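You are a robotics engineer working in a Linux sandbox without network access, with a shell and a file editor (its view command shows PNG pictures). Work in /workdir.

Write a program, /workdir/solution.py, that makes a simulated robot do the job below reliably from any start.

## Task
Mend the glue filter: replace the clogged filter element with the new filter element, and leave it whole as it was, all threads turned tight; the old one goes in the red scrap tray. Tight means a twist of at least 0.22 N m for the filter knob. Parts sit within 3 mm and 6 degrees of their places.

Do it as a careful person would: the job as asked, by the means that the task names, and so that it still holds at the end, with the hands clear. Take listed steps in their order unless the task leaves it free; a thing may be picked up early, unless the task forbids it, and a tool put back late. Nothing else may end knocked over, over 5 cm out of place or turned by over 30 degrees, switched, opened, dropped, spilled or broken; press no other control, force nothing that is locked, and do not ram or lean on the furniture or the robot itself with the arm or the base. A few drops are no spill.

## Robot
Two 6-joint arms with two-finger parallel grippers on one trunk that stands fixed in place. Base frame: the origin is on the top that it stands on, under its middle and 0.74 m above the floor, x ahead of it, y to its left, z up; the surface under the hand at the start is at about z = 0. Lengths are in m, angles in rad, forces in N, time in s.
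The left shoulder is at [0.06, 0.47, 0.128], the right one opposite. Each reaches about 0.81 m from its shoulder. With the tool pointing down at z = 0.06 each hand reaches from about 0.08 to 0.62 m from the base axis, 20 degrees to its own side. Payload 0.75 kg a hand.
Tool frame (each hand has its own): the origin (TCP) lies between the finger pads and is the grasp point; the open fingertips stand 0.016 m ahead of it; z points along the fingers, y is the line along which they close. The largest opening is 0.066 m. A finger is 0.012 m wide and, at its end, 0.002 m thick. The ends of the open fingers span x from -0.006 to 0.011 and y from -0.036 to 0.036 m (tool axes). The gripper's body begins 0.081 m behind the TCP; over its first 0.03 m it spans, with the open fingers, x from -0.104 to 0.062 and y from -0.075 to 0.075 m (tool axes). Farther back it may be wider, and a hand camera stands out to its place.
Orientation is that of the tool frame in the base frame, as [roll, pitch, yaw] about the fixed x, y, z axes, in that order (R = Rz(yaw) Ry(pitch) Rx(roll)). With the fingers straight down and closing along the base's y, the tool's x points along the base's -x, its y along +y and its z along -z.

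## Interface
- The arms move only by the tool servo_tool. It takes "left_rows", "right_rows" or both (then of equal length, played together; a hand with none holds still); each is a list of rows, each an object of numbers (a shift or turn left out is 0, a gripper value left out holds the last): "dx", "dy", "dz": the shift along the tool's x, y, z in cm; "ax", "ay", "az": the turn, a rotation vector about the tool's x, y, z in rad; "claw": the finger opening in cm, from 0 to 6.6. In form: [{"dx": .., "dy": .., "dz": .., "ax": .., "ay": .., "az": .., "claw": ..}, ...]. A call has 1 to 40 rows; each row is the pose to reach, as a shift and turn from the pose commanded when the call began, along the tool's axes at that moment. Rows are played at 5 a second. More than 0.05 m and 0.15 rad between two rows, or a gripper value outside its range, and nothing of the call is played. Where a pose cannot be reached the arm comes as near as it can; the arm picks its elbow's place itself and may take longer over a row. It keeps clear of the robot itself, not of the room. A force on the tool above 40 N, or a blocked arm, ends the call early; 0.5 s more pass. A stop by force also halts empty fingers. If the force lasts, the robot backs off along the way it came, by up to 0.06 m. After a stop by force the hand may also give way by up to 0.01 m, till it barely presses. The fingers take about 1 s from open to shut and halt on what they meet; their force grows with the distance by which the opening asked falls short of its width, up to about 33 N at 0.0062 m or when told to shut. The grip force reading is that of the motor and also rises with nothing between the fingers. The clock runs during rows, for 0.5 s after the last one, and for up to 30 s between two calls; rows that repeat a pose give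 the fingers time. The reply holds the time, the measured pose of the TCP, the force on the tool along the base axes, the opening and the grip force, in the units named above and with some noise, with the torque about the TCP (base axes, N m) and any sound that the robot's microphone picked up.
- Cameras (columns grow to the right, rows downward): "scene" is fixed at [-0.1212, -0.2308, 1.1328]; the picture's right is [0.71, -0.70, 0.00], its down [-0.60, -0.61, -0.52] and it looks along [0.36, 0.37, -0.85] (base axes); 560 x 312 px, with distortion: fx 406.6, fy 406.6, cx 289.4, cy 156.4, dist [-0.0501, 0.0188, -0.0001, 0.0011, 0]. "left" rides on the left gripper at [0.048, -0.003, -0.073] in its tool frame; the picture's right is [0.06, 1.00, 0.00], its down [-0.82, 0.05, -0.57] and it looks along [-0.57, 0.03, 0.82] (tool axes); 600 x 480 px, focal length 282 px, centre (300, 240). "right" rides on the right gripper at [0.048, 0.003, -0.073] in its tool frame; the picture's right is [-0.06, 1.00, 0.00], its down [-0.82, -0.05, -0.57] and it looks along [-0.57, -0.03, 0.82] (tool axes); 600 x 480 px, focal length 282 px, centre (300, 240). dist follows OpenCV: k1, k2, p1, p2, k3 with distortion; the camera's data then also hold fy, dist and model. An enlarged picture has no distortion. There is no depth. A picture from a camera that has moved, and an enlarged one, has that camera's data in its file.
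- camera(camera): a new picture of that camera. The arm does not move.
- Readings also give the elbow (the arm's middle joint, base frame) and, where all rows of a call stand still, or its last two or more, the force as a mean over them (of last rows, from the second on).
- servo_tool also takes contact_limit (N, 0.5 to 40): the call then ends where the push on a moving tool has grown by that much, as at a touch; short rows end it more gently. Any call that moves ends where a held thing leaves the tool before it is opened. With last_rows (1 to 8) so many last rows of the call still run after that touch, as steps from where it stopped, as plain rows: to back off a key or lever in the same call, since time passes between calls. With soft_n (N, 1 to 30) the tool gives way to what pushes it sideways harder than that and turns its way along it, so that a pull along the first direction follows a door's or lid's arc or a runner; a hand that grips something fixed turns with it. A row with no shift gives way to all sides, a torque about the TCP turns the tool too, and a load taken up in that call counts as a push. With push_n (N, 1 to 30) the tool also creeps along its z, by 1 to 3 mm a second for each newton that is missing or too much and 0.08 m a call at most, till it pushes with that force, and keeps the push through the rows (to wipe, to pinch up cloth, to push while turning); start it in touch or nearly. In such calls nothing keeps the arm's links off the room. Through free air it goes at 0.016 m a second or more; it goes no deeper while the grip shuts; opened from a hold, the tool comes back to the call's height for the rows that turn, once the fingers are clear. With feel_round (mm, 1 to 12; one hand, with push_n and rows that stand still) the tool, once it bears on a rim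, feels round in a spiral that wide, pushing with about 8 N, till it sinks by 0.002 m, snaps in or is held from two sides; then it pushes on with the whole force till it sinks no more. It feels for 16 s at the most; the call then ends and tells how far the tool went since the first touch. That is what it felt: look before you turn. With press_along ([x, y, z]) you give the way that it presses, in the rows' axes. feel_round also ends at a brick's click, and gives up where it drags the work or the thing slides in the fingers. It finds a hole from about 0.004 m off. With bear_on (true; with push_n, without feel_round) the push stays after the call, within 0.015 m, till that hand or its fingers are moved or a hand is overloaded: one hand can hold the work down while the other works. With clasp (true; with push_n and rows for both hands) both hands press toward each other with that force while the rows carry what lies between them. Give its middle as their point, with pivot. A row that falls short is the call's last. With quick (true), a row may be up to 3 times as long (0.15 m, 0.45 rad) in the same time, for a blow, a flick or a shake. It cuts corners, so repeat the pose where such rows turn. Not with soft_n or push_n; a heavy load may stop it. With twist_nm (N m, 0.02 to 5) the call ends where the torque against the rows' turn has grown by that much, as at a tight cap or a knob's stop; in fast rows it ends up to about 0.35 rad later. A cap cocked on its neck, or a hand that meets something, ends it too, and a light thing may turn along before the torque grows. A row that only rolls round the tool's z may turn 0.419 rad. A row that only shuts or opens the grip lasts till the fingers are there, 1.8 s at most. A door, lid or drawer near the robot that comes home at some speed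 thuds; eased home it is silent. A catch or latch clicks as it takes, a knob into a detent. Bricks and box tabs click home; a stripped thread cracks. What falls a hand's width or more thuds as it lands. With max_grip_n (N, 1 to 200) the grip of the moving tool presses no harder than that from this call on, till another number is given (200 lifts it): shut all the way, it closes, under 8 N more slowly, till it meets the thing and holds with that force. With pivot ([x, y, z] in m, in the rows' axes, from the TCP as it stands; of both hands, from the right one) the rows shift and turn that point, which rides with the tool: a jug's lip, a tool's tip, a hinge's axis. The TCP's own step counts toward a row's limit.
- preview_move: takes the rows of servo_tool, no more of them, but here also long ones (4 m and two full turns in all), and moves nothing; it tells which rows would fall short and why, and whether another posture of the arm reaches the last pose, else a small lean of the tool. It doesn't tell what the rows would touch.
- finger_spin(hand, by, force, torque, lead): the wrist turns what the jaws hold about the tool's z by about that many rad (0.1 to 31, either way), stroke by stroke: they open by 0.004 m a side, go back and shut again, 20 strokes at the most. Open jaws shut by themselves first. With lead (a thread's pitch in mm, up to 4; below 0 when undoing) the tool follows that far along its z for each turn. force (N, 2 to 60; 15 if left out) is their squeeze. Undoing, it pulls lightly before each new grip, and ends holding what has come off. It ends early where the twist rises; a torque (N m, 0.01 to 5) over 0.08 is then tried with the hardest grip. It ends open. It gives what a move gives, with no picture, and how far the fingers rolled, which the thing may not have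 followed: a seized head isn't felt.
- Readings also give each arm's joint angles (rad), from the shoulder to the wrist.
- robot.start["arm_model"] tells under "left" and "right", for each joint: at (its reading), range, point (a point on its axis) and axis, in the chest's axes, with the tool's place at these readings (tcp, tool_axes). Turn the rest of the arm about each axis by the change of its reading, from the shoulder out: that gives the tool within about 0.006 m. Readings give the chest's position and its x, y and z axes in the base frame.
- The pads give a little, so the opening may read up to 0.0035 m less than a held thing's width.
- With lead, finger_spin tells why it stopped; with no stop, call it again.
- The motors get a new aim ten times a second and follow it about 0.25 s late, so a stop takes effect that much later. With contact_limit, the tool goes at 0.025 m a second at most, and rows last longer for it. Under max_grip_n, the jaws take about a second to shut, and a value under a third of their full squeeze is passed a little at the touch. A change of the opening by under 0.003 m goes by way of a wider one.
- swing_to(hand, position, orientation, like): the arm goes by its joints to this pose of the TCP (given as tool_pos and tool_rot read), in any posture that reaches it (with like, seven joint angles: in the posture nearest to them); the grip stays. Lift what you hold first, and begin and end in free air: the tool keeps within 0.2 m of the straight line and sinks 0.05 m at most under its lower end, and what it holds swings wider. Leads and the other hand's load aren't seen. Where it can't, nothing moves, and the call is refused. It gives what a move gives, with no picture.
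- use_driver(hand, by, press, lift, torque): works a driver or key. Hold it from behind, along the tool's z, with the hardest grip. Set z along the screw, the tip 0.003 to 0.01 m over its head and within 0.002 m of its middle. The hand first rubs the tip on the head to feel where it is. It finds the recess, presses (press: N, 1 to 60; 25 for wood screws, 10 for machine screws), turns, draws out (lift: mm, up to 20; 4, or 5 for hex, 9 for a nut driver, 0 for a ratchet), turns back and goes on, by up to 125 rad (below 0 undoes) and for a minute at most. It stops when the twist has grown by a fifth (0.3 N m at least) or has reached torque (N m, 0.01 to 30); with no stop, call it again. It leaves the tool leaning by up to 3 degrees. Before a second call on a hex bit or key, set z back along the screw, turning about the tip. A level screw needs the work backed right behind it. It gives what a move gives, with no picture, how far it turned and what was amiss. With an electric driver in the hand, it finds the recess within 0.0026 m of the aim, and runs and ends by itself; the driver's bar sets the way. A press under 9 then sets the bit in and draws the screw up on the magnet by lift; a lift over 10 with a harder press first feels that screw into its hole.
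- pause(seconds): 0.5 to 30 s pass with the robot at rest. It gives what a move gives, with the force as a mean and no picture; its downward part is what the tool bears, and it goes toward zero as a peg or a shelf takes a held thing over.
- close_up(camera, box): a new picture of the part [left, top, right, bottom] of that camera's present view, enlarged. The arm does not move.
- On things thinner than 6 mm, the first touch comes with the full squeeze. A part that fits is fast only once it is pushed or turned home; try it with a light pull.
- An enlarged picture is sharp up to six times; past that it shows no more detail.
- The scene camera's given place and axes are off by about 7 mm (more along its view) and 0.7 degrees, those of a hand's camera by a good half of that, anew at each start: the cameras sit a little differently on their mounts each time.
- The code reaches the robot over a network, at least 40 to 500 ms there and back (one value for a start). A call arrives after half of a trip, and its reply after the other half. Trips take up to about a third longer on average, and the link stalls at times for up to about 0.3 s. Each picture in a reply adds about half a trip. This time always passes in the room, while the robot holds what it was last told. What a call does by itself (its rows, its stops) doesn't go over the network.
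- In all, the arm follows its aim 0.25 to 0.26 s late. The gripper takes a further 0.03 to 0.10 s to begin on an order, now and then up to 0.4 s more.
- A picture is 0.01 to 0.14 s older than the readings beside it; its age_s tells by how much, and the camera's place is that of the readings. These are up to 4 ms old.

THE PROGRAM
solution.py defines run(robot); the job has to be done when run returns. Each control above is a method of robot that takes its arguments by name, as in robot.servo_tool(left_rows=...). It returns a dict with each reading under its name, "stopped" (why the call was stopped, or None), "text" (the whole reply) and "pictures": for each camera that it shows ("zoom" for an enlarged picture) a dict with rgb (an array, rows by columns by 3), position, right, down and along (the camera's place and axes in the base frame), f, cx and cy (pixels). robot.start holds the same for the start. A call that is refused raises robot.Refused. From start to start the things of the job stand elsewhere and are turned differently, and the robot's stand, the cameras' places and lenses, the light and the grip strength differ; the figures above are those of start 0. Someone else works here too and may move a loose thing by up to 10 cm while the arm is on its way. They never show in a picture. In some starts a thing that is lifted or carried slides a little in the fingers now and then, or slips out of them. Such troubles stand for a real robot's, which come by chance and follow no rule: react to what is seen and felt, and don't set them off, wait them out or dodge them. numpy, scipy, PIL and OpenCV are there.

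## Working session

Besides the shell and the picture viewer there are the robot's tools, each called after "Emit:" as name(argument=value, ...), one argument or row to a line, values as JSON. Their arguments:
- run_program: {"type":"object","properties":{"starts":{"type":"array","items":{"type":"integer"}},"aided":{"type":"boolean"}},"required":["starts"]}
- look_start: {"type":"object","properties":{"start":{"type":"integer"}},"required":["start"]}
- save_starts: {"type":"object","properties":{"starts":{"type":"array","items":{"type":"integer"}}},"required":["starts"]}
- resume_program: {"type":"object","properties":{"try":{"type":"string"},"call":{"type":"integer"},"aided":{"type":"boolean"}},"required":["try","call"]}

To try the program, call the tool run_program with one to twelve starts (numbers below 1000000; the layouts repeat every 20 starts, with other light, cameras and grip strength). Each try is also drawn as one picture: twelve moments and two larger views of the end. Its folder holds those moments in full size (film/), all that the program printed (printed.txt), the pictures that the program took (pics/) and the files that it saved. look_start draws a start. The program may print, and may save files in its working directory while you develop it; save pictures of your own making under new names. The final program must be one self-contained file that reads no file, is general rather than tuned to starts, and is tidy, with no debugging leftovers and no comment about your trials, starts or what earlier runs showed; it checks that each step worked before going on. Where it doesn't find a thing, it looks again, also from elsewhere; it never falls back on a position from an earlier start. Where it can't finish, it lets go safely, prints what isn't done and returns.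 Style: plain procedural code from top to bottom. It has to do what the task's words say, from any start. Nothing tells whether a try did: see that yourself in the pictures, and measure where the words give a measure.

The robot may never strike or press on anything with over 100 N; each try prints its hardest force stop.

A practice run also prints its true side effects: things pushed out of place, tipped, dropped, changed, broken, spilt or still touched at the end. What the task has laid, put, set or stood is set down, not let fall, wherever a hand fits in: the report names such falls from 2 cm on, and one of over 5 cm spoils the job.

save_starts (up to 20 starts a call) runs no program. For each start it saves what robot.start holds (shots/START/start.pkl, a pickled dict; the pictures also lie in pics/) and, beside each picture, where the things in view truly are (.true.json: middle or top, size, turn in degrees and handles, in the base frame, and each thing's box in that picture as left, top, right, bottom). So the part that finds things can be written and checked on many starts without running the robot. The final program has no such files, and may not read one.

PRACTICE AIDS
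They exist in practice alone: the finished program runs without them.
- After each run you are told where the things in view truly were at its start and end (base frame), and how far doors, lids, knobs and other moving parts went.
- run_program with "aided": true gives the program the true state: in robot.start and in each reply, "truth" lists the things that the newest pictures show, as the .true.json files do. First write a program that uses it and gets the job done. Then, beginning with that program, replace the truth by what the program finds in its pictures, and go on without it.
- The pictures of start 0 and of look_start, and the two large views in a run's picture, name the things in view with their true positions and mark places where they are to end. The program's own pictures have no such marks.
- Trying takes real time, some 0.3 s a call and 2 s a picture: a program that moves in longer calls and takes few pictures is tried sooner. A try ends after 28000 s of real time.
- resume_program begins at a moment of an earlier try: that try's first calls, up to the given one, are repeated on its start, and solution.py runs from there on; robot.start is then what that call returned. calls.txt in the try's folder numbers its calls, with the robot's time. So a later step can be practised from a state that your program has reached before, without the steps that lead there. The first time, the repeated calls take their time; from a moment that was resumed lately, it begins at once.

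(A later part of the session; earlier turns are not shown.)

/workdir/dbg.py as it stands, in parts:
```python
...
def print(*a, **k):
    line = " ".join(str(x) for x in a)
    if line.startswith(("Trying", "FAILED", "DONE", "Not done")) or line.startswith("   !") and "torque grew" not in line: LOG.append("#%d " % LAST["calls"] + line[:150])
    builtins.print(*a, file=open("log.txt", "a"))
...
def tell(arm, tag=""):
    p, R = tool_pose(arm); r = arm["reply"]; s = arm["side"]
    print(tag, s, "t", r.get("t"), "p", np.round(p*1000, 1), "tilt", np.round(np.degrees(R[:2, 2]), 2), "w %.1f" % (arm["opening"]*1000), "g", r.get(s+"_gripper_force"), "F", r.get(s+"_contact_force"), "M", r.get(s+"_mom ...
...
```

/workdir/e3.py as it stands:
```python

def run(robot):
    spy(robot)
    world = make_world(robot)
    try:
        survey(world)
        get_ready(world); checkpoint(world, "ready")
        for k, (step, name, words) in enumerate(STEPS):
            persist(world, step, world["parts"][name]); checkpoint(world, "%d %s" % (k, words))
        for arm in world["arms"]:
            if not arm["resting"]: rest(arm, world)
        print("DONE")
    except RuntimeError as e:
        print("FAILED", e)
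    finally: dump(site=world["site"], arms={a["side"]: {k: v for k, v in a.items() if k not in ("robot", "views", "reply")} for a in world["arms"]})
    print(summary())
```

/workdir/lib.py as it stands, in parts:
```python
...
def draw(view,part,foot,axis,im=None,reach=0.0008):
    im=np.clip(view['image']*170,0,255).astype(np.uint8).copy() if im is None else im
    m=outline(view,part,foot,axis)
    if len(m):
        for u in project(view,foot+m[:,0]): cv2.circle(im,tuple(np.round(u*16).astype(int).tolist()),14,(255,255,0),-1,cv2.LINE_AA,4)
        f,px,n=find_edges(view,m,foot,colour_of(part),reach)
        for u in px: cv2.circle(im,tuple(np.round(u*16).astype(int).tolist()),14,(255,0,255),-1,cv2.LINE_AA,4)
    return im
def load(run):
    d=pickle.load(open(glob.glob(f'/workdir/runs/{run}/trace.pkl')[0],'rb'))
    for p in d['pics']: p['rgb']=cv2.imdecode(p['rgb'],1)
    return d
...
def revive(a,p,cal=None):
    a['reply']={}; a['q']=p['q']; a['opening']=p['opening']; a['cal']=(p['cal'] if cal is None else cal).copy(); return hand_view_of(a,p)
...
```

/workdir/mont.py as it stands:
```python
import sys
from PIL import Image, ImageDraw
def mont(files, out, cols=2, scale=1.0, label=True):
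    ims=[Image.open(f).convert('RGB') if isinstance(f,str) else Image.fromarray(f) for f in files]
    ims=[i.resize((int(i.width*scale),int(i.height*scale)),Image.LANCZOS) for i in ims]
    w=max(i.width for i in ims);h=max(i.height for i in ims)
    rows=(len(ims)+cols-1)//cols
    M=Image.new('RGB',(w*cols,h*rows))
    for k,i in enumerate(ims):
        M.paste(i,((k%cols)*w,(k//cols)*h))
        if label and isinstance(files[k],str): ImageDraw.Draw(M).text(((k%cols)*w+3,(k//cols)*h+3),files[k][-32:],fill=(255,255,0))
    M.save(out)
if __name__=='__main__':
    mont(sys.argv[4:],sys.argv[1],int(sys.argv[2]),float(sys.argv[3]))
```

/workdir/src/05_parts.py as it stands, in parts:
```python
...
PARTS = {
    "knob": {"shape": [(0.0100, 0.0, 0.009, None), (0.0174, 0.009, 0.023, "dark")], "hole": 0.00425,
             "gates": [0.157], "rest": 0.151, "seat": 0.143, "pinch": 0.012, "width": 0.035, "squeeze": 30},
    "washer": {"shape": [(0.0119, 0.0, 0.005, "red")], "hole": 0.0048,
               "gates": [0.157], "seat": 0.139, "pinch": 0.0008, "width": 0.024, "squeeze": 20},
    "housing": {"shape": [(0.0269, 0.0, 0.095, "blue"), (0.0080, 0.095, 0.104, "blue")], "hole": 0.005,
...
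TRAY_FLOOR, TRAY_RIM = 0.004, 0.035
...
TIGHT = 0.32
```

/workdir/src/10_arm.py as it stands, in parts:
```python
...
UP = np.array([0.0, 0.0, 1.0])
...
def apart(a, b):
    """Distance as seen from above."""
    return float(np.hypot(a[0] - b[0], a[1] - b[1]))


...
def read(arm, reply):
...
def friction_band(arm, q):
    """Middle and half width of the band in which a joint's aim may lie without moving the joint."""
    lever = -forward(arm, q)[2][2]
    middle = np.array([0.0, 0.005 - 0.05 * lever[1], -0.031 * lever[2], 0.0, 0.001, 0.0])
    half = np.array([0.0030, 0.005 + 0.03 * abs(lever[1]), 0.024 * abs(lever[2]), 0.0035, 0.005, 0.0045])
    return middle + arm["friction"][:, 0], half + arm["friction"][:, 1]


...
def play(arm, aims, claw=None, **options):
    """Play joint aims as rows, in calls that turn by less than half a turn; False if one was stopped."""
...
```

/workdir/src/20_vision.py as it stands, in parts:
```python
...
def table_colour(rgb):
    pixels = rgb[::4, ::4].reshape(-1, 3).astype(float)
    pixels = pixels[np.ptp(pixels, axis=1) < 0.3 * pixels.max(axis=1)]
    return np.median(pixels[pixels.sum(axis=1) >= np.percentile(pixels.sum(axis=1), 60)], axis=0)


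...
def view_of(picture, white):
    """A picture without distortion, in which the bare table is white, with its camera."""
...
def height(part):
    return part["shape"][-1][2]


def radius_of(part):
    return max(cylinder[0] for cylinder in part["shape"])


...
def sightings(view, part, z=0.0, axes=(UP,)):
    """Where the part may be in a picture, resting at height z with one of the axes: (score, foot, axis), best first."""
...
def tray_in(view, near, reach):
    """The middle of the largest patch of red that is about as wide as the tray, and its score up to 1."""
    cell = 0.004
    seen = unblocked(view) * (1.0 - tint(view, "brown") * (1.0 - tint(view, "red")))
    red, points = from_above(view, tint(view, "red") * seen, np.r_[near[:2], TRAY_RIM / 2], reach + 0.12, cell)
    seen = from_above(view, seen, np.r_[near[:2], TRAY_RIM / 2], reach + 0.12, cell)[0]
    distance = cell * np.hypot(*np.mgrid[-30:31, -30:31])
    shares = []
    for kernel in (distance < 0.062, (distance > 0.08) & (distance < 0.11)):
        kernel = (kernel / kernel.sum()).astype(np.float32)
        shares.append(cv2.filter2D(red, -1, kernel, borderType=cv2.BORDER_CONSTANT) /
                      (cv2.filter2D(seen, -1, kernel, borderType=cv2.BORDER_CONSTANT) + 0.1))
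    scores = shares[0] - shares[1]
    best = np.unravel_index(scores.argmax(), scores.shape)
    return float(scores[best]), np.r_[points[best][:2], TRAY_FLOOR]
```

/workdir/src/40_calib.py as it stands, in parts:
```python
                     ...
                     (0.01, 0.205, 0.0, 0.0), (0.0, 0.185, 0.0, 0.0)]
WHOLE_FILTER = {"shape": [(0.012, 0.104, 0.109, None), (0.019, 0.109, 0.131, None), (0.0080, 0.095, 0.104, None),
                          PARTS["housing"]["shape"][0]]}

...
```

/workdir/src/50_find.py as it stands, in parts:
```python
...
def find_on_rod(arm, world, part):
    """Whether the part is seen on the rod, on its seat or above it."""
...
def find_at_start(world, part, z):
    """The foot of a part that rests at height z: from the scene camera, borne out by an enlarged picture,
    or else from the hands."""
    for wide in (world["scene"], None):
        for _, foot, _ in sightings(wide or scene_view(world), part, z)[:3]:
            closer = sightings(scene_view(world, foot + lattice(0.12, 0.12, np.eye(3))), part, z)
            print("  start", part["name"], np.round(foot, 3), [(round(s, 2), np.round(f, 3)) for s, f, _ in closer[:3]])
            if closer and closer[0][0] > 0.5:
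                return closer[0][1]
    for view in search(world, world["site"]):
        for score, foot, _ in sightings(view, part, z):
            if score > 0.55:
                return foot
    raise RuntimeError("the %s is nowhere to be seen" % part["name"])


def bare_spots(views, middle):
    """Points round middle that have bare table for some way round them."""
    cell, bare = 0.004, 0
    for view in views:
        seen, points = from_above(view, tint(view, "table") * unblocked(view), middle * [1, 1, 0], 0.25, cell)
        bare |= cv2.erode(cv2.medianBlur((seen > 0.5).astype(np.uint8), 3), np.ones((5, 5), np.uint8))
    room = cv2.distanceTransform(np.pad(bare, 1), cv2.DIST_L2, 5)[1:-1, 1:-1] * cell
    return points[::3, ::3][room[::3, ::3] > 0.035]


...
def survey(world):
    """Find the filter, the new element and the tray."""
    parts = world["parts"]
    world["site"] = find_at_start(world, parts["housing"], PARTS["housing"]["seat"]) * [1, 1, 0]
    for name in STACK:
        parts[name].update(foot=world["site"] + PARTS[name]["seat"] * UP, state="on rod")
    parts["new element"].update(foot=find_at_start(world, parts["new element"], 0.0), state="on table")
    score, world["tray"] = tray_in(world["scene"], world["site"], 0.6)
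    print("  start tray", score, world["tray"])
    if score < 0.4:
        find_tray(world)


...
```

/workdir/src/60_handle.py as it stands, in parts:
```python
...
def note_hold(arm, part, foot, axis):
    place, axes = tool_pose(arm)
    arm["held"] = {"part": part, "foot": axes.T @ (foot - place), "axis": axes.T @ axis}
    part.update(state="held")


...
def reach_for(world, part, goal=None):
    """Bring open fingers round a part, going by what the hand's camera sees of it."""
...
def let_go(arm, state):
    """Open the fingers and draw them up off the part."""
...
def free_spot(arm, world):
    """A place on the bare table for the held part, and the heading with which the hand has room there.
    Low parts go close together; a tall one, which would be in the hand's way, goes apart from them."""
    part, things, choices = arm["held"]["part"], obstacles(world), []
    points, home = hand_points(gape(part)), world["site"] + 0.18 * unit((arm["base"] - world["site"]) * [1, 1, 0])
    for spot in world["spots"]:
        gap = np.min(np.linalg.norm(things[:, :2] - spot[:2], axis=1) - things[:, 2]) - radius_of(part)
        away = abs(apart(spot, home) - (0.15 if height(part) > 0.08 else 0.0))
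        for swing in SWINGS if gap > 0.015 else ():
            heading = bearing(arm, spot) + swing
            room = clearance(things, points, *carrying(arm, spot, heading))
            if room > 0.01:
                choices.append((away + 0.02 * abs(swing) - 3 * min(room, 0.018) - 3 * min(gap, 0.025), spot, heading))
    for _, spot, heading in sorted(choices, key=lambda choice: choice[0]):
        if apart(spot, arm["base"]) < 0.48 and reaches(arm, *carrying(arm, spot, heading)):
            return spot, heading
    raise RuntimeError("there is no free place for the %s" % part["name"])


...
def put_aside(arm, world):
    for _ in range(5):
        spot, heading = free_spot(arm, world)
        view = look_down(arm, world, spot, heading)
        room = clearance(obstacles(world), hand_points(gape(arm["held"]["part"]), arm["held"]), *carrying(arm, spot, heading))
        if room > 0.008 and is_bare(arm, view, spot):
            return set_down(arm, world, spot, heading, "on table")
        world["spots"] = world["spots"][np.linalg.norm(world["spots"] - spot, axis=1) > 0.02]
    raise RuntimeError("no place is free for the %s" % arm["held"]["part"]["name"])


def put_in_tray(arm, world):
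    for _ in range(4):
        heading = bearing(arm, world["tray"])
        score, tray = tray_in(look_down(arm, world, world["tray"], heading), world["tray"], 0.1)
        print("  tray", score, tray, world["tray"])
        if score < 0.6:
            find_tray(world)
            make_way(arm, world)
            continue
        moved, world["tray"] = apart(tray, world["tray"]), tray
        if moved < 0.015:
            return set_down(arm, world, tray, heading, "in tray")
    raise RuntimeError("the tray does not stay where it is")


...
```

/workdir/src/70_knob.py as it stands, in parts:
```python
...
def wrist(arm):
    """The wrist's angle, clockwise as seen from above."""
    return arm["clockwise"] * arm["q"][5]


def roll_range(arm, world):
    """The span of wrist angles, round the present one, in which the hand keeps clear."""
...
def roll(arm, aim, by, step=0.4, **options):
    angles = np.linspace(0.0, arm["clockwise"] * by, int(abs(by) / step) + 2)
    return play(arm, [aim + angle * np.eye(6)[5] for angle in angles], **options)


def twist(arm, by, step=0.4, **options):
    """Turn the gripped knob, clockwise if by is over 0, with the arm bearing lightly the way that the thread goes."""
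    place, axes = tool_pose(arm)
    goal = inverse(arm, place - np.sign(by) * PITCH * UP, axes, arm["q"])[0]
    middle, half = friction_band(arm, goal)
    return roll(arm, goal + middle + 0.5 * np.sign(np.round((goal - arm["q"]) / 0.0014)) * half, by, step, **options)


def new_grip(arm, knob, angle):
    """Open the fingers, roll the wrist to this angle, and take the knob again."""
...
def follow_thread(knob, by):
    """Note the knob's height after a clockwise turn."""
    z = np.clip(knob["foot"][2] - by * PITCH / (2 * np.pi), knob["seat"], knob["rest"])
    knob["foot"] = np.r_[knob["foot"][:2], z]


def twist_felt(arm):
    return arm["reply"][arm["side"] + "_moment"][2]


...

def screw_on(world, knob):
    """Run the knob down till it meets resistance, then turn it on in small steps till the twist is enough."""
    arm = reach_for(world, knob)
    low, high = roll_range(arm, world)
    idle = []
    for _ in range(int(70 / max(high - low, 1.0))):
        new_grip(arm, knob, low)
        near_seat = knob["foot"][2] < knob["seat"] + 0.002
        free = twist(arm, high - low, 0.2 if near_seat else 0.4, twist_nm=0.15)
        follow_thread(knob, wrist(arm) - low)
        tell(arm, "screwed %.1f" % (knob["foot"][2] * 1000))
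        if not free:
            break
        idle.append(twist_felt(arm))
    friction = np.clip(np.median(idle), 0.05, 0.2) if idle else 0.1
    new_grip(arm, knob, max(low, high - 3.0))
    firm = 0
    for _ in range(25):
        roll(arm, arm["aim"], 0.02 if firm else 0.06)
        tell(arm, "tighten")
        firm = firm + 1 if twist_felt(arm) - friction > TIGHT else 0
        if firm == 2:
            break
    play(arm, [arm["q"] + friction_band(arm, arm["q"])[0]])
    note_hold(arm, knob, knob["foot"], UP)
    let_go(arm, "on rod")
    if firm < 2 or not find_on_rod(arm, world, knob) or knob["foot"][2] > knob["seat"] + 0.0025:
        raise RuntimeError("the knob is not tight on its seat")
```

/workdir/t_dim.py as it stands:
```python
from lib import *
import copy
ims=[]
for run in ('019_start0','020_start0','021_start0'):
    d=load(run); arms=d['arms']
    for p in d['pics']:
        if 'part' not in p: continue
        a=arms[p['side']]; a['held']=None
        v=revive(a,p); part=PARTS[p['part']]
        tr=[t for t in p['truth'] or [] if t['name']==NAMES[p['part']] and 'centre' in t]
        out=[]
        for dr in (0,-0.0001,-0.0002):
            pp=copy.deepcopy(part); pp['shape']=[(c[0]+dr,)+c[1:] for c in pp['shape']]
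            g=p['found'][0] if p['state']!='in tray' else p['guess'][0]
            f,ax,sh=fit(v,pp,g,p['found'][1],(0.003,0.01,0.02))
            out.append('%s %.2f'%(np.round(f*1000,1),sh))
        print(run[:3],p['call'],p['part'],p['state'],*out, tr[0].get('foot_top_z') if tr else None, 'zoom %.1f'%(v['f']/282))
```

```bash
cd /workdir; grep -B3 -A8 "Trying again: the gasket" runs/025_start1/printed.txt | cut -c1-190; grep -B3 -A3 "! left 281" runs/025_start1/printed.txt | cut -c1-220; grep -h -E "^  start|cal " runs/025_start[13]/printed.txt | cut -c1-230; ls runs/025_start5/pics | head; grep -h -A14 "screwed 14[34]" runs/025_start3/printed.txt | cut -c1-150 | tail -14
```

```text
  stock disc 0.98 [ 57. 164.  -0.] 1.3
  stock knob 0.93 [105. 202.   0.] 3.9
  see #221 gasket on table foot [ 23.5 229.5   0. ] moved [-8. -8.  0.] tilt [0. 0.] share 0.00 TRUE [0.0, 0.157, 0.004] foot [0.0, 0.008] tilt 0
Trying again: the gasket is not where it was
  stock housing 0.85 [247. 141.   0.] 2.2
  stock knob 0.85 [105. 201.  -0.] 0.4
  stock disc 0.83 [ 57. 164.   0.] 0.1
  stock washer 0.77 [ 91. 260.   0.] 0.3
  stock gasket 0.74 [ -8. 156.   0.] 79.9
  stock gasket 0.99 [ -8. 156.  -0.] 0.2
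  see #229 gasket on table foot [ -7.9 156.1   0.1] moved [ 0.1 -0.   0.1] tilt [0. 0.] share 1.00 TRUE [0.0, 0.157, 0.004] foot [0.0, 0.008] tilt 0
   hover left t 485.1 miss [-0.4  0.1 22.7] deg [0.1 0.  0. ] F [0.6, -0.3, -0.7]
--
DONE
                                                                                                                                                                                              
SUMMARY #134    ! left 281.7 stopped in row 8 (left hand): the force on the tool changed by as much as was asked; the commanded pose now lies on the row's line, as
#221 Trying again: the gasket is not where it was
#404 Trying again: the knob is not tight on its seat
#458 Trying again: the knob is not tight on its seat
#485 DONE
  see #132 housing held foot [262.4 113.6 119. ] moved [-0.1  0.5  0.2] tilt [ 0.1 -0.3] share 0.81 TRUE [0.27, 0.114, 0.171] foot [0.119, 0.222] tilt 0
  hold [ 3.4 -0.3 85.2] [-0.1  0.1]
  bare 1137 1581 0
   ! left 281.7 stopped in row 8 (left hand): the force on the tool changed by as much as was asked; the commanded pose now lies on the row's line, as far along as the tool got []
   set down left t 282.5 miss [-0.4  1.7  0.5] deg [0.1 0.1 0.1] F [1.9, -2.7, -0.5]
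  see #138 housing on table foot [247.9 141.3  -0.1] moved [ 0.3 -0.9 -0.1] tilt [-0.1  0.3] share 0.51 TRUE [0.255, 0.143, 0.052] foot [0.0, 0.104] tilt 0
== 2 taking off the housing: call 138
--
== 12 tightening the knob: call 484
DONE
                                                                                                                                                                                                                            
SUMMARY #134    ! left 281.7 stopped in row 8 (left hand): the force on the tool changed by as much as was asked; the commanded pose now lies on the row's line, as
#221 Trying again: the gasket is not where it was
#404 Trying again: the knob is not tight on its seat
#458 Trying again: the knob is not tight on its seat
  start housing [0.176 0.018 0.035] [(0.65, array([0.179, 0.017, 0.035])), (0.24, array([ 0.167, -0.163,  0.035])), (0.13, array([ 0.306, -0.045,  0.035]))]
  start new element [ 0.135 -0.151  0.   ] [(0.67, array([ 0.135, -0.151,  0.   ])), (0.24, array([0.192, 0.023, 0.   ])), (0.16, array([ 0.407, -0.119,  0.   ]))]
  start tray 0.7852043509483337 [0.2948 0.2966 0.004 ]
right cal [   1.7    4.4  -33.1   10.4   76.6    2.   -14.4    9.3    2.3   -3.8   -1.9   -1.9   -7.     0.1   27.6   -0.5   -0.6   -0.1   -2.5   -0.4   -0.1 1560.9] 0.9974446337308348 8
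left cal [  -0.    -1.5    0.4   38.4    3.9   -8.4    5.8   -6.3   -0.8   -2.1    0.5   -4.3    0.8    0.2   10.9   -1.7   -0.1    2.8    2.6    1.1   -0.3 1570.6] 0.999096657633243 8
  start housing [0.154 0.09  0.035] [(0.61, array([0.158, 0.095, 0.035])), (0.59, array([0.16 , 0.098, 0.035])), (0.16, array([0.375, 0.078, 0.035]))]
  start new element [0.275 0.157 0.   ] [(0.65, array([0.274, 0.157, 0.   ])), (0.22, array([0.205, 0.187, 0.   ])), (0.17, array([0.379, 0.064, 0.   ]))]
  start tray 0.7020415663719177 [0.2777 0.4112 0.004 ]
right cal [  -5.     5.5   75.6    5.1   46.3   -2.7   -6.7  -17.1   -6.7   -1.7    0.8    0.5   -2.5   -0.5   25.9   18.1    0.3    0.5    1.5    0.8    0.8 1594.8] 0.9908136482939632 5
left cal [  -0.7   -0.2   -1.8   42.6  -73.4   -3.6    8.9   -9.     4.4   -4.7   -6.5   10.5   -1.     1.7   -8.5    7.4   -1.     2.6   -2.4    0.4   -0.2 1570.1] 0.9965065502183406 8
000_left.json
000_left.png
000_right.json
000_right.png
000_scene.json
000_scene.png
003_zoom.json
003_zoom.png
004_zoom.json
004_zoom.png
   regrip left t 738.4 miss [ 0.2 -1.1  0.4] deg [-0.6  0.2 -0. ] F [-0.3, 0.8, -1.1]
   ! left 746.2 stopped in row 10 (left hand): the torque grew by the amount asked; the commanded pose is now the measured one []
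screwed 143.0 left t 747.2 p [141.4  70.5 170.8] tilt [-0.33 -0.53] w 34.7 g 32.7 F [-1.4, 2.4, 0.4] M [-0.32, -0.13, 0.1] 
   regrip left t 751.2 miss [1.  1.4 0.1] deg [-0.4  0.2 -0. ] F [0.6, 2.4, -1.7]
tighten left t 753.5 p [139.6  70.7 171.2] tilt [-0.38 -0.43] w 34.7 g 33.0 F [-1.4, 1.3, -0.3] M [-0.03, 0.09, 0.29] 
tighten left t 754.6 p [139.7  70.7 171.2] tilt [-0.46 -0.51] w 34.7 g 32.6 F [-1.7, 1.2, 0.3] M [-0.08, 0.16, 0.35] 
tighten left t 755.7 p [139.7  70.7 171.2] tilt [-0.4  -0.43] w 34.7 g 33.3 F [-0.7, 0.9, 0.5] M [-0.08, 0.09, 0.37] 
tighten left t 756.9 p [139.7  70.6 171.2] tilt [-0.44 -0.51] w 34.7 g 33.0 F [-1.4, 0.5, 0.7] M [-0.01, 0.05, 0.48] 
tighten left t 758.0 p [139.7  70.7 171.2] tilt [-0.43 -0.5 ] w 34.7 g 32.9 F [-0.2, 0.2, -0.2] M [-0.02, 0.07, 0.53] 
  see #367 knob on rod foot [140.1  70.  142.6] moved [-0.2  0.3 -7.4] tilt [-0.3 -0.3] share 0.69 TRUE [0.148, 0.07, 0.155] foot [0.143, 0.166] tilt 
== 12 tightening the knob: call 367
DONE
                                                                                                                                                      
SUMMARY #368 DONE
```

```bash
cd /workdir; cat > t_zoom.py <<'EOF'
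from lib import *
import json,sys
from PIL import Image
ims=[]
for run in sys.argv[1:]:
    def pic(n):
        j=json.load(open(f'runs/{run}/pics/{n}.json')); j['rgb']=np.array(Image.open(f'runs/{run}/pics/{n}.png').convert('RGB')); return j
    w=table_colour(pic('000_scene')['rgb'])
    v=view_of(pic('003_zoom'),w)
    for part in (PARTS['housing'],WHOLE_FILTER):
        s=sightings(v,part,0.035)
        print(run,[(round(a,2),np.round(b,3)) for a,b,_ in s[:3]])
    ims.append(draw(v,WHOLE_FILTER,s[0][1],UP))
d=load('025_start1')
for p in d['pics']:
    if p.get('part')=='housing' and p['state'] in('on table',):
        a=d['arms'][p['side']]; a['held']=None; v=revive(a,p); ims.append(draw(v,PARTS['housing'],*p['found'][:2]))
    if p.get('part')=='knob' and p['state'] in('on table',) and len(ims)<6:
        a=d['arms'][p['side']]; a['held']=None; v=revive(a,p); ims.append(draw(v,PARTS['knob'],*p['found'][:2]))
mont(ims[:6],'v/a.png',3,1.0)
EOF
python3 t_zoom.py 025_start1 025_start3 025_start5
```

```text
(no output)
```

```bash
cd /workdir; sed -i 's/^from lib import \*/from lib import *\nimport builtins; print=builtins.print/' t_zoom.py t_dim.py; python3 t_zoom.py 025_start1 025_start3 025_start5; rm -f log.txt
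```

```text
025_start1 [(0.65, array([0.179, 0.017, 0.035])), (0.24, array([ 0.167, -0.163,  0.035])), (0.13, array([ 0.306, -0.045,  0.035]))]
025_start1 [(0.72, array([0.178, 0.017, 0.035])), (0.25, array([ 0.167, -0.163,  0.035])), (0.16, array([ 0.291, -0.041,  0.035]))]
025_start3 [(0.61, array([0.158, 0.095, 0.035])), (0.59, array([0.16 , 0.098, 0.035])), (0.16, array([0.375, 0.078, 0.035]))]
025_start3 [(0.69, array([0.157, 0.093, 0.035])), (0.4, array([0.176, 0.121, 0.035])), (0.19, array([0.375, 0.078, 0.035]))]
025_start5 [(0.52, array([0.102, 0.035, 0.035])), (0.17, array([0.225, 0.109, 0.035]))]
025_start5 [(0.59, array([0.102, 0.035, 0.035])), (0.19, array([0.225, 0.109, 0.035]))]
```

View /workdir/v/a.png

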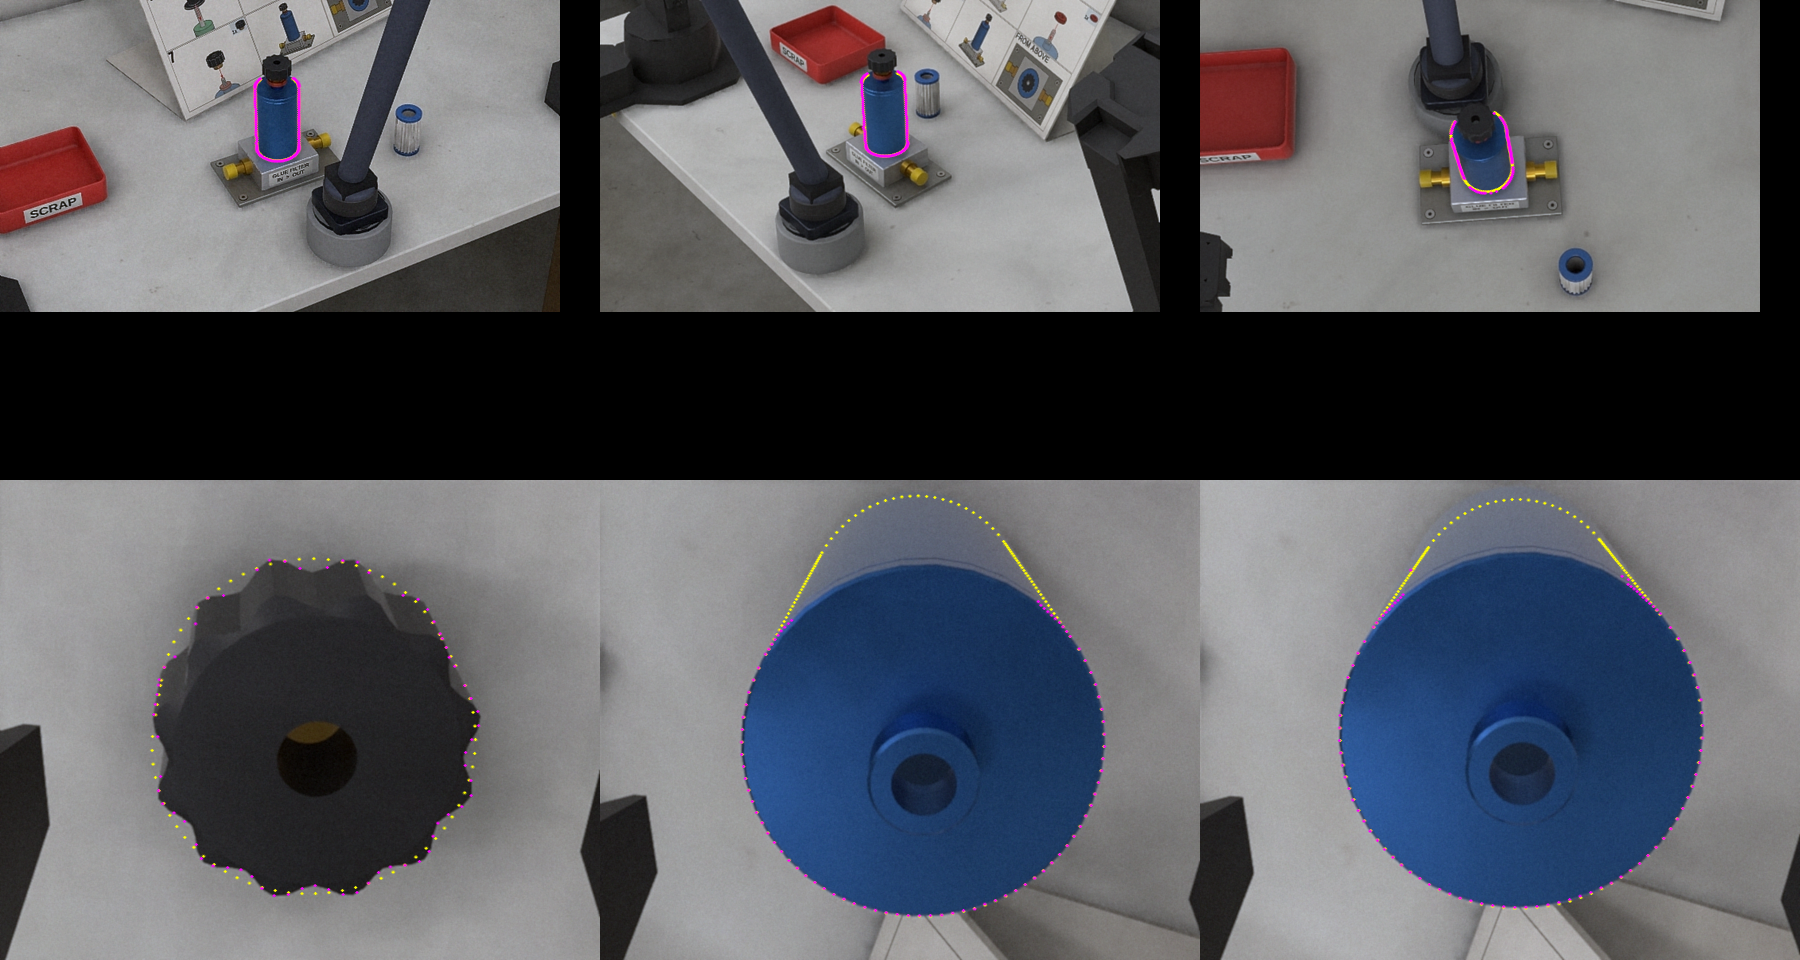

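```bash
cd /workdir; python3 - <<'EOF'
import json,glob
for i in range(20):
    out={}
    for f in glob.glob(f'shots/{i}/pics/*.true.json'):
        d=json.load(open(f)); d=d if isinstance(d,list) else d.get('things',d)
        for t in d:
            if 'centre' in t: out[t['name']]=t
    l=out.get('leaflet'); print(i, {k:l[k] for k in l if k not in('name','box')} if l else None, out['new filter element']['centre'], out['filter housing']['centre'][:2], out['red scrap tray']['size'])
EOF
```

```text
0 None [0.262, 0.026, 0.03] [0.148, 0.02] [0.14, 0.12, 0.035]
1 None [0.107, -0.147, 0.03] [0.148, 0.02] [0.14, 0.12, 0.035]
2 None [0.262, -0.022, 0.03] [0.148, 0.02] [0.14, 0.12, 0.035]
3 {'centre': [0.465, 0.161, 0.133], 'size': [0.42, 0.193, 0.265], 'yaw': -100.0, 'tilt': 0, 'foot_top_z': [0.0, 0.265]} [0.263, 0.131, 0.03] [0.148, 0.07] [0.14, 0.12, 0.035]
4 {'centre': [0.412, -0.014, 0.133], 'size': [0.42, 0.193, 0.265], 'yaw': -89.0, 'tilt': 0, 'foot_top_z': [0.0, 0.265]} [0.252, 0.031, 0.03] [0.148, 0.02] [0.14, 0.12, 0.035]
5 None [0.218, 0.114, 0.03] [0.102, 0.03] [0.14, 0.12, 0.035]
6 None [0.198, -0.09, 0.03] [0.148, 0.07] [0.14, 0.12, 0.035]
7 {'centre': [0.458, 0.057, 0.133], 'size': [0.42, 0.193, 0.265], 'yaw': -99.0, 'tilt': 0, 'foot_top_z': [0.0, 0.265]} [0.11, -0.205, 0.03] [0.148, 0.02] [0.14, 0.12, 0.035]
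8 {'centre': [0.477, 0.133, 0.133], 'size': [0.42, 0.193, 0.265], 'yaw': -98.0, 'tilt': 0, 'foot_top_z': [0.0, 0.265]} [0.239, -0.012, 0.03] [0.148, 0.02] [0.14, 0.12, 0.035]
9 None [0.238, 0.086, 0.03] [0.102, 0.03] [0.14, 0.12, 0.035]
10 {'centre': [0.398, -0.048, 0.133], 'size': [0.42, 0.193, 0.265], 'yaw': -97.0, 'tilt': 0, 'foot_top_z': [0.0, 0.265]} [0.054, -0.165, 0.03] [0.148, 0.02] [0.14, 0.12, 0.035]
11 {'centre': [0.501, -0.07, 0.133], 'size': [0.42, 0.193, 0.265], 'yaw': -91.0, 'tilt': 0, 'foot_top_z': [0.0, 0.265]} [0.209, -0.196, 0.03] [0.148, 0.02] [0.14, 0.12, 0.035]
12 {'centre': [0.44, -0.019, 0.133], 'size': [0.42, 0.193, 0.265], 'yaw': -94.0, 'tilt': 0, 'foot_top_z': [0.0, 0.265]} [0.098, -0.131, 0.03] [0.148, 0.02] [0.14, 0.12, 0.035]
13 None [0.245, 0.086, 0.03] [0.148, 0.02] [0.14, 0.12, 0.035]
14 {'centre': [0.486, 0.009, 0.133], 'size': [0.42, 0.193, 0.265], 'yaw': -95.0, 'tilt': 0, 'foot_top_z': [0.0, 0.265]} [0.291, 0.023, 0.03] [0.148, 0.02] [0.14, 0.12, 0.035]
15 {'centre': [0.48, 0.144, 0.133], 'size': [0.42, 0.193, 0.265], 'yaw': -105.0, 'tilt': 0, 'foot_top_z': [0.0, 0.265]} [0.292, -0.32, 0.03] [0.148, 0.02] [0.14, 0.12, 0.035]
16 {'centre': [0.433, -0.033, 0.133], 'size': [0.42, 0.193, 0.265], 'yaw': -92.0, 'tilt': 0, 'foot_top_z': [0.0, 0.265]} [0.129, -0.149, 0.03] [0.148, 0.02] [0.14, 0.12, 0.035]
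17 {'centre': [0.393, -0.114, 0.133], 'size': [0.42, 0.193, 0.265], 'yaw': -99.0, 'tilt': 0, 'foot_top_z': [0.0, 0.265]} [0.09, -0.184, 0.03] [0.148, -0.03] [0.14, 0.12, 0.035]
18 {'centre': [0.44, 0.04, 0.133], 'size': [0.42, 0.193, 0.265], 'yaw': -87.0, 'tilt': 0, 'foot_top_z': [0.0, 0.265]} [0.168, -0.152, 0.03] [0.148, 0.02] [0.14, 0.12, 0.035]
19 {'centre': [0.501, 0.083, 0.133], 'size': [0.42, 0.193, 0.265], 'yaw': -88.0, 'tilt': 0, 'foot_top_z': [0.0, 0.265]} [0.287, 0.016, 0.03] [0.148, 0.02] [0.14, 0.12, 0.035]
```

```bash
cd /workdir; python3 - <<'EOF'
s=open('src/70_knob.py').read()
i=s.index("def screw_on")
s=s[:i]+'''def turn_tight(arm, friction):
    """Turn the knob on in small steps for as long as it resists; whether the twist has come to be enough."""
    firm = 0
    for count in range(20):
        roll(arm, arm["aim"], 0.01 if firm else 0.05)
        tell(arm, "tighten")
        felt = twist_felt(arm) - friction
        firm = firm + 1 if felt > TIGHT else 0
        if firm == 2 or count >= 3 and felt < 0.05:
            break
    return firm == 2


def screw_on(world, knob):
    """Run the knob down stroke by stroke, and turn it tight where it meets resistance."""
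    arm = reach_for(world, knob)
    low, high = roll_range(arm, world)
    idle, tight = [], False
    for _ in range(int(80 / max(high - low, 1.0)) + 4):
        new_grip(arm, knob, low)
        near_seat = knob["foot"][2] < knob["seat"] + 0.003
        if twist(arm, high - low, 0.2 if near_seat else 0.4, twist_nm=0.2 if near_seat else 0.3):
            idle.append(twist_felt(arm))
        follow_thread(knob, wrist(arm) - low)
        tell(arm, "screwed %.1f" % (knob["foot"][2] * 1000))
        friction = np.clip(np.median(idle), 0.05, 0.2) if idle else 0.1
        if arm["stopped"] or twist_felt(arm) > friction + 0.1:
            new_grip(arm, knob, max(low, min(wrist(arm), high - 1.2)))
            tight = turn_tight(arm, friction)
            if tight:
                break
    play(arm, [arm["q"] + friction_band(arm, arm["q"])[0]])
    note_hold(arm, knob, knob["foot"], UP)
    let_go(arm, "on rod")
    if not tight or not find_on_rod(arm, world, knob) or knob["foot"][2] > knob["seat"] + 0.0025:
        raise RuntimeError("the knob is not tight on its seat")
'''
open('src/70_knob.py','w').write(s)

s=open('src/20_vision.py').read()
s=s.replace('''    best = np.unravel_index(scores.argmax(), scores.shape)
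    return float(scores[best]), np.r_[points[best][:2], TRAY_FLOOR]''','''    return float(scores.max()), np.r_[points[scores > scores.max() - 0.05].mean(axis=0)[:2], TRAY_FLOOR]''')
open('src/20_vision.py','w').write(s)

s=open('src/60_handle.py').read()
s=s.replace("if moved < 0.015:","if moved < 0.03:")
s=s.replace('''    for spot in world["spots"]:
        gap =''','''    for spot, bare in zip(world["spots"] * [1, 1, 0], world["spots"][:, 2]):
        gap =''')
s=s.replace('''        away = abs(apart(spot, home) - (0.15 if height(part) > 0.08 else 0.0))''','''        away = abs(apart(spot, home) - (0.15 if height(part) > 0.08 else 0.0)) - min(bare, 0.04 + radius_of(part))''')
s=s.replace('''world["spots"][np.linalg.norm(world["spots"] - spot, axis=1) > 0.02]''','''world["spots"][np.linalg.norm(world["spots"][:, :2] - spot[:2], axis=1) > 0.02]''')
open('src/60_handle.py','w').write(s)

s=open('src/50_find.py').read()
s=s.replace('''    """Points round middle that have bare table for some way round them."""''','''    """Places round middle that have bare table for some way round them, as (x, y, how far)."""''')
s=s.replace('''    return points[::3, ::3][room[::3, ::3] > 0.035]''','''    return np.dstack([points[..., :2], room])[::3, ::3][room[::3, ::3] > 0.035]''')
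s=s.replace('''find_at_start(world, parts["housing"], PARTS["housing"]["seat"])''','''find_at_start(world, WHOLE_FILTER, PARTS["housing"]["seat"])''')
s=s.replace("closer[0][0] > 0.5:","closer[0][0] > 0.45:")
open('src/50_find.py','w').write(s)

s=open('src/40_calib.py').read()
s=s.replace('''WHOLE_FILTER = {"shape": [(0.012, 0.104, 0.109, None), (0.019, 0.109, 0.131, None), (0.0080, 0.095, 0.104, None),
                          PARTS["housing"]["shape"][0]]}''','''WHOLE_FILTER = {"name": "filter", "shape": [(0.012, 0.104, 0.109, None), (0.019, 0.109, 0.131, None),
                                            (0.008, 0.095, 0.104, None), PARTS["housing"]["shape"][0]]}''')
open('src/40_calib.py','w').write(s)
EOF
./build.sh e3.py
```

```text
(no output)
```

Emit:
run_program(
  starts=[2,4,5,6,7,9,10,15,17],
  aided=true,
)

```text
start 2: the program ran to its end; ended at 850 s after 406 calls; force stops 0; side effects: none; picture: runs/026_start2/film.png
truly, at the start (base frame, m): new filter element middle [0.262, -0.022, 0.03], turned 98.0 degrees; filter housing middle [0.148, 0.02, 0.087], turned -90.0 degrees; filter knob middle [0.148, 0.02, 0.155], turned -90.0 degrees; red scrap tray top [0.248, 0.3, 0.004], turned -90.0 degrees; red scrap tray middle [0.248, 0.3, 0.018], turned -90.0 degrees
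truly, at the end (base frame, m): filter housing middle [0.149, 0.021, 0.087], turned -90.0 degrees; fibre washer middle [0.148, 0.02, 0.141], turned -121.0 degrees; filter knob middle [0.148, 0.02, 0.155], turned 85.0 degrees; clogged filter element middle [0.249, 0.296, 0.034], turned -54.0 degrees; red scrap tray top [0.248, 0.3, 0.004], turned -90.0 degrees; red scrap tray middle [0.248, 0.3, 0.018], turned -90.0 degrees
#406 DONE

start 4: the program ran to its end; ended at 809 s after 384 calls; force stops 0; side effects: none; picture: runs/026_start4/film.png
truly, at the start (base frame, m): new filter element middle [0.252, 0.031, 0.03], turned -153.0 degrees; filter housing middle [0.148, 0.02, 0.087], turned -90.0 degrees; filter knob middle [0.148, 0.02, 0.155], turned -90.0 degrees; red scrap tray top [0.248, 0.3, 0.004], turned -90.0 degrees; red scrap tray middle [0.248, 0.3, 0.018], turned -90.0 degrees; leaflet middle [0.412, -0.014, 0.133], turned -89.0 degrees
truly, at the end (base frame, m): filter housing middle [0.148, 0.02, 0.087], turned -90.0 degrees; fibre washer middle [0.148, 0.02, 0.141], turned -89.0 degrees; filter knob middle [0.148, 0.02, 0.155], turned 177.0 degrees; clogged filter element middle [0.249, 0.297, 0.034], turned -53.0 degrees; red scrap tray top [0.248, 0.3, 0.004], turned -90.0 degrees; red scrap tray middle [0.248, 0.3, 0.018], turned -90.0 degrees
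#173    ! left 404.2 stopped in row 8 (left hand): the force on the tool changed by as much as was asked; the commanded pose now lies on the row's line, as
#384 DONE

start 5: the program ran to its end; ended at 457 s after 189 calls; force stops 0; side effects: none; picture: runs/026_start5/film.png
truly, at the start (base frame, m): new filter element middle [0.218, 0.114, 0.03], turned 170.0 degrees; filter housing middle [0.102, 0.03, 0.087], turned 90.0 degrees; filter knob middle [0.102, 0.03, 0.155], turned 90.0 degrees; red scrap tray top [0.002, -0.25, 0.004], turned 90.0 degrees; red scrap tray middle [0.002, -0.25, 0.018], turned 90.0 degrees
truly, at the end (base frame, m): new filter element middle [0.218, 0.114, 0.03], turned 170.0 degrees; filter housing middle [0.1, 0.03, 0.118], turned 79.0 degrees; fibre washer middle [0.083, 0.269, 0.003], turned 91.0 degrees; filter knob middle [0.084, 0.208, 0.012], turned -58.0 degrees; clogged filter element middle [0.103, 0.03, 0.073], turned 91.0 degrees; red scrap tray top [0.002, -0.25, 0.004], turned 90.0 degrees; red scrap tray middle [0.002, -0.25, 0.018], turned 90.0 degrees
#155    ! left 359.7 stopped in row 15 (left hand): the held thing left the tool; the commanded pose is now the measured one []
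#156 Trying again: the housing did not come up with the fingers
#189 FAILED the housing is nowhere to be seen

start 6: the program ran to its end; ended at 768 s after 404 calls; force stops 0; side effects: none; picture: runs/026_start6/film.png
truly, at the start (base frame, m): new filter element middle [0.198, -0.09, 0.03], turned -125.0 degrees; filter housing middle [0.148, 0.07, 0.087], turned -90.0 degrees; filter knob middle [0.148, 0.07, 0.155], turned -90.0 degrees; red scrap tray top [0.248, 0.35, 0.004], turned -90.0 degrees; red scrap tray middle [0.248, 0.35, 0.018], turned -90.0 degrees
truly, at the end (base frame, m): filter housing middle [0.148, 0.069, 0.087], turned -90.0 degrees; fibre washer middle [0.148, 0.07, 0.141], turned -94.0 degrees; filter knob middle [0.148, 0.07, 0.155], turned 176.0 degrees; clogged filter element middle [0.25, 0.349, 0.034], turned -46.0 degrees; red scrap tray top [0.248, 0.35, 0.004], turned -90.0 degrees; red scrap tray middle [0.248, 0.35, 0.018], turned -90.0 degrees
#126    ! left 271.8 stopped in row 7 (left hand): the force on the tool changed by as much as was asked; the commanded pose now lies on the row's line, as
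#168    ! left 364.5 stopped in row 9 (left hand): the force on the tool changed by as much as was asked; the commanded pose now lies on the row's line, as
#404 DONE

start 7: the program ran to its end; ended at 755 s after 380 calls; force stops 0; side effects: none; picture: runs/026_start7/film.png
truly, at the start (base frame, m): new filter element middle [0.11, -0.205, 0.03], turned -155.0 degrees; filter housing middle [0.148, 0.02, 0.087], turned -90.0 degrees; filter knob middle [0.148, 0.02, 0.155], turned -90.0 degrees; red scrap tray top [0.248, 0.3, 0.004], turned -90.0 degrees; red scrap tray middle [0.248, 0.3, 0.018], turned -90.0 degrees; leaflet middle [0.458, 0.057, 0.133], turned -99.0 degrees
truly, at the end (base frame, m): filter housing middle [0.149, 0.02, 0.087], turned -90.0 degrees; fibre washer middle [0.148, 0.02, 0.141], turned -89.0 degrees; filter knob middle [0.148, 0.02, 0.155], turned 169.0 degrees; clogged filter element middle [0.249, 0.296, 0.034], turned -54.0 degrees; red scrap tray top [0.248, 0.3, 0.004], turned -90.0 degrees; red scrap tray middle [0.248, 0.3, 0.018], turned -90.0 degrees
#134    ! left 293.5 stopped in row 6 (left hand): the force on the tool changed by as much as was asked; the commanded pose now lies on the row's line, as
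#380 DONE

start 9: the program ran to its end; ended at 826 s after 445 calls; force stops 0; side effects: none; picture: runs/026_start9/film.png
truly, at the start (base frame, m): new filter element middle [0.238, 0.086, 0.03], turned 150.0 degrees; filter housing middle [0.102, 0.03, 0.087], turned 90.0 degrees; filter knob middle [0.102, 0.03, 0.155], turned 90.0 degrees; red scrap tray top [0.002, -0.25, 0.004], turned 90.0 degrees; red scrap tray middle [0.002, -0.25, 0.018], turned 90.0 degrees
truly, at the end (base frame, m): filter housing middle [0.101, 0.03, 0.087], turned 90.0 degrees; fibre washer middle [0.102, 0.03, 0.141], turned 89.0 degrees; filter knob middle [0.102, 0.03, 0.155], turned -70.0 degrees; clogged filter element middle [0.001, -0.228, 0.034], turned 111.0 degrees; red scrap tray top [0.002, -0.25, 0.004], turned 90.0 degrees; red scrap tray middle [0.002, -0.25, 0.018], turned 90.0 degrees
#202    ! right 403.5 stopped in row 8 (right hand): the force on the tool changed by as much as was asked; the commanded pose now lies on the row's line, 
#445 DONE

start 10: the program ran to its end; ended at 881 s after 397 calls; force stops 0; side effects: none; picture: runs/026_start10/film.png
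truly, at the start (base frame, m): new filter element middle [0.054, -0.165, 0.03], turned -135.0 degrees; filter housing middle [0.148, 0.02, 0.087], turned -90.0 degrees; filter knob middle [0.148, 0.02, 0.155], turned -90.0 degrees; red scrap tray top [0.248, 0.3, 0.004], turned -90.0 degrees; red scrap tray middle [0.248, 0.3, 0.018], turned -90.0 degrees; leaflet middle [0.398, -0.048, 0.133], turned -97.0 degrees
truly, at the end (base frame, m): filter housing middle [0.149, 0.02, 0.087], turned -90.0 degrees; fibre washer middle [0.148, 0.02, 0.141], turned -92.0 degrees; filter knob middle [0.148, 0.02, 0.155], turned 153.0 degrees; clogged filter element middle [0.247, 0.299, 0.034], turned -54.0 degrees; red scrap tray top [0.248, 0.3, 0.004], turned -90.0 degrees; red scrap tray middle [0.248, 0.3, 0.018], turned -90.0 degrees
#130    ! left 316.3 stopped in row 13 (left hand): the held thing left the tool; the commanded pose is now the measured one []
#131 Trying again: the housing did not come up with the fingers
#397 DONE

start 15: the program ran to its end; ended at 433 s after 162 calls; force stops 0; side effects: none; picture: runs/026_start15/film.png
truly, at the start (base frame, m): new filter element middle [0.292, -0.32, 0.03], turned -49.0 degrees; filter housing middle [0.148, 0.02, 0.087], turned -90.0 degrees; filter knob middle [0.148, 0.02, 0.155], turned -90.0 degrees; red scrap tray top [0.248, 0.3, 0.004], turned -90.0 degrees; leaflet middle [0.48, 0.144, 0.133], turned -105.0 degrees; red scrap tray middle [0.248, 0.3, 0.018], turned -90.0 degrees
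truly, at the end (base frame, m): new filter element middle [0.292, -0.32, 0.03], turned -49.0 degrees; element gasket middle [0.148, 0.02, 0.107], turned -84.0 degrees; end disc middle [0.147, 0.02, 0.118], turned -81.0 degrees; filter housing middle [0.307, 0.213, 0.027], turned 109.0 degrees; fibre washer middle [0.097, 0.238, 0.003], turned -94.0 degrees; filter knob middle [0.111, 0.19, 0.012], turned -171.0 degrees; clogged filter element middle [0.148, 0.02, 0.073], turned -90.0 degrees; red scrap tray top [0.244, 0.308, 0.004], turned -87.0 degrees; red scrap tray middle [0.244, 0.308, 0.018], turned -87.0 degrees; leaflet middle [0.488, 0.144, 0.133], turned -104.0 degrees
#130    ! left 339.2 stopped in row 8 (left hand): the held thing left the tool; the commanded pose is now the measured one []
#131 Trying again: the left arm was stopped on its way: stopped in row 8 (left hand): the held thing left the tool; the commanded pose is now the measured 
#162 FAILED the housing is nowhere to be seen

start 17: the program ran to its end; ended at 818 s after 392 calls; force stops 0; side effects: none; picture: runs/026_start17/film.png
truly, at the start (base frame, m): new filter element middle [0.09, -0.184, 0.03], turned -88.0 degrees; filter housing middle [0.148, -0.03, 0.087], turned -90.0 degrees; filter knob middle [0.148, -0.03, 0.155], turned -90.0 degrees; red scrap tray top [0.248, 0.25, 0.004], turned -90.0 degrees; leaflet middle [0.393, -0.114, 0.133], turned -99.0 degrees; red scrap tray middle [0.248, 0.25, 0.018], turned -90.0 degrees
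truly, at the end (base frame, m): filter housing middle [0.148, -0.03, 0.087], turned -91.0 degrees; filter knob middle [0.148, -0.03, 0.155], turned 171.0 degrees; clogged filter element middle [0.246, 0.25, 0.034], turned -59.0 degrees; red scrap tray top [0.248, 0.25, 0.004], turned -90.0 degrees; red scrap tray middle [0.248, 0.25, 0.018], turned -90.0 degrees; leaflet middle [0.393, -0.114, 0.133], turned -99.0 degrees
#173    ! left 403.0 stopped in row 7 (left hand): the force on the tool changed by as much as was asked; the commanded pose now lies on the row's line, as
#392 DONE
```

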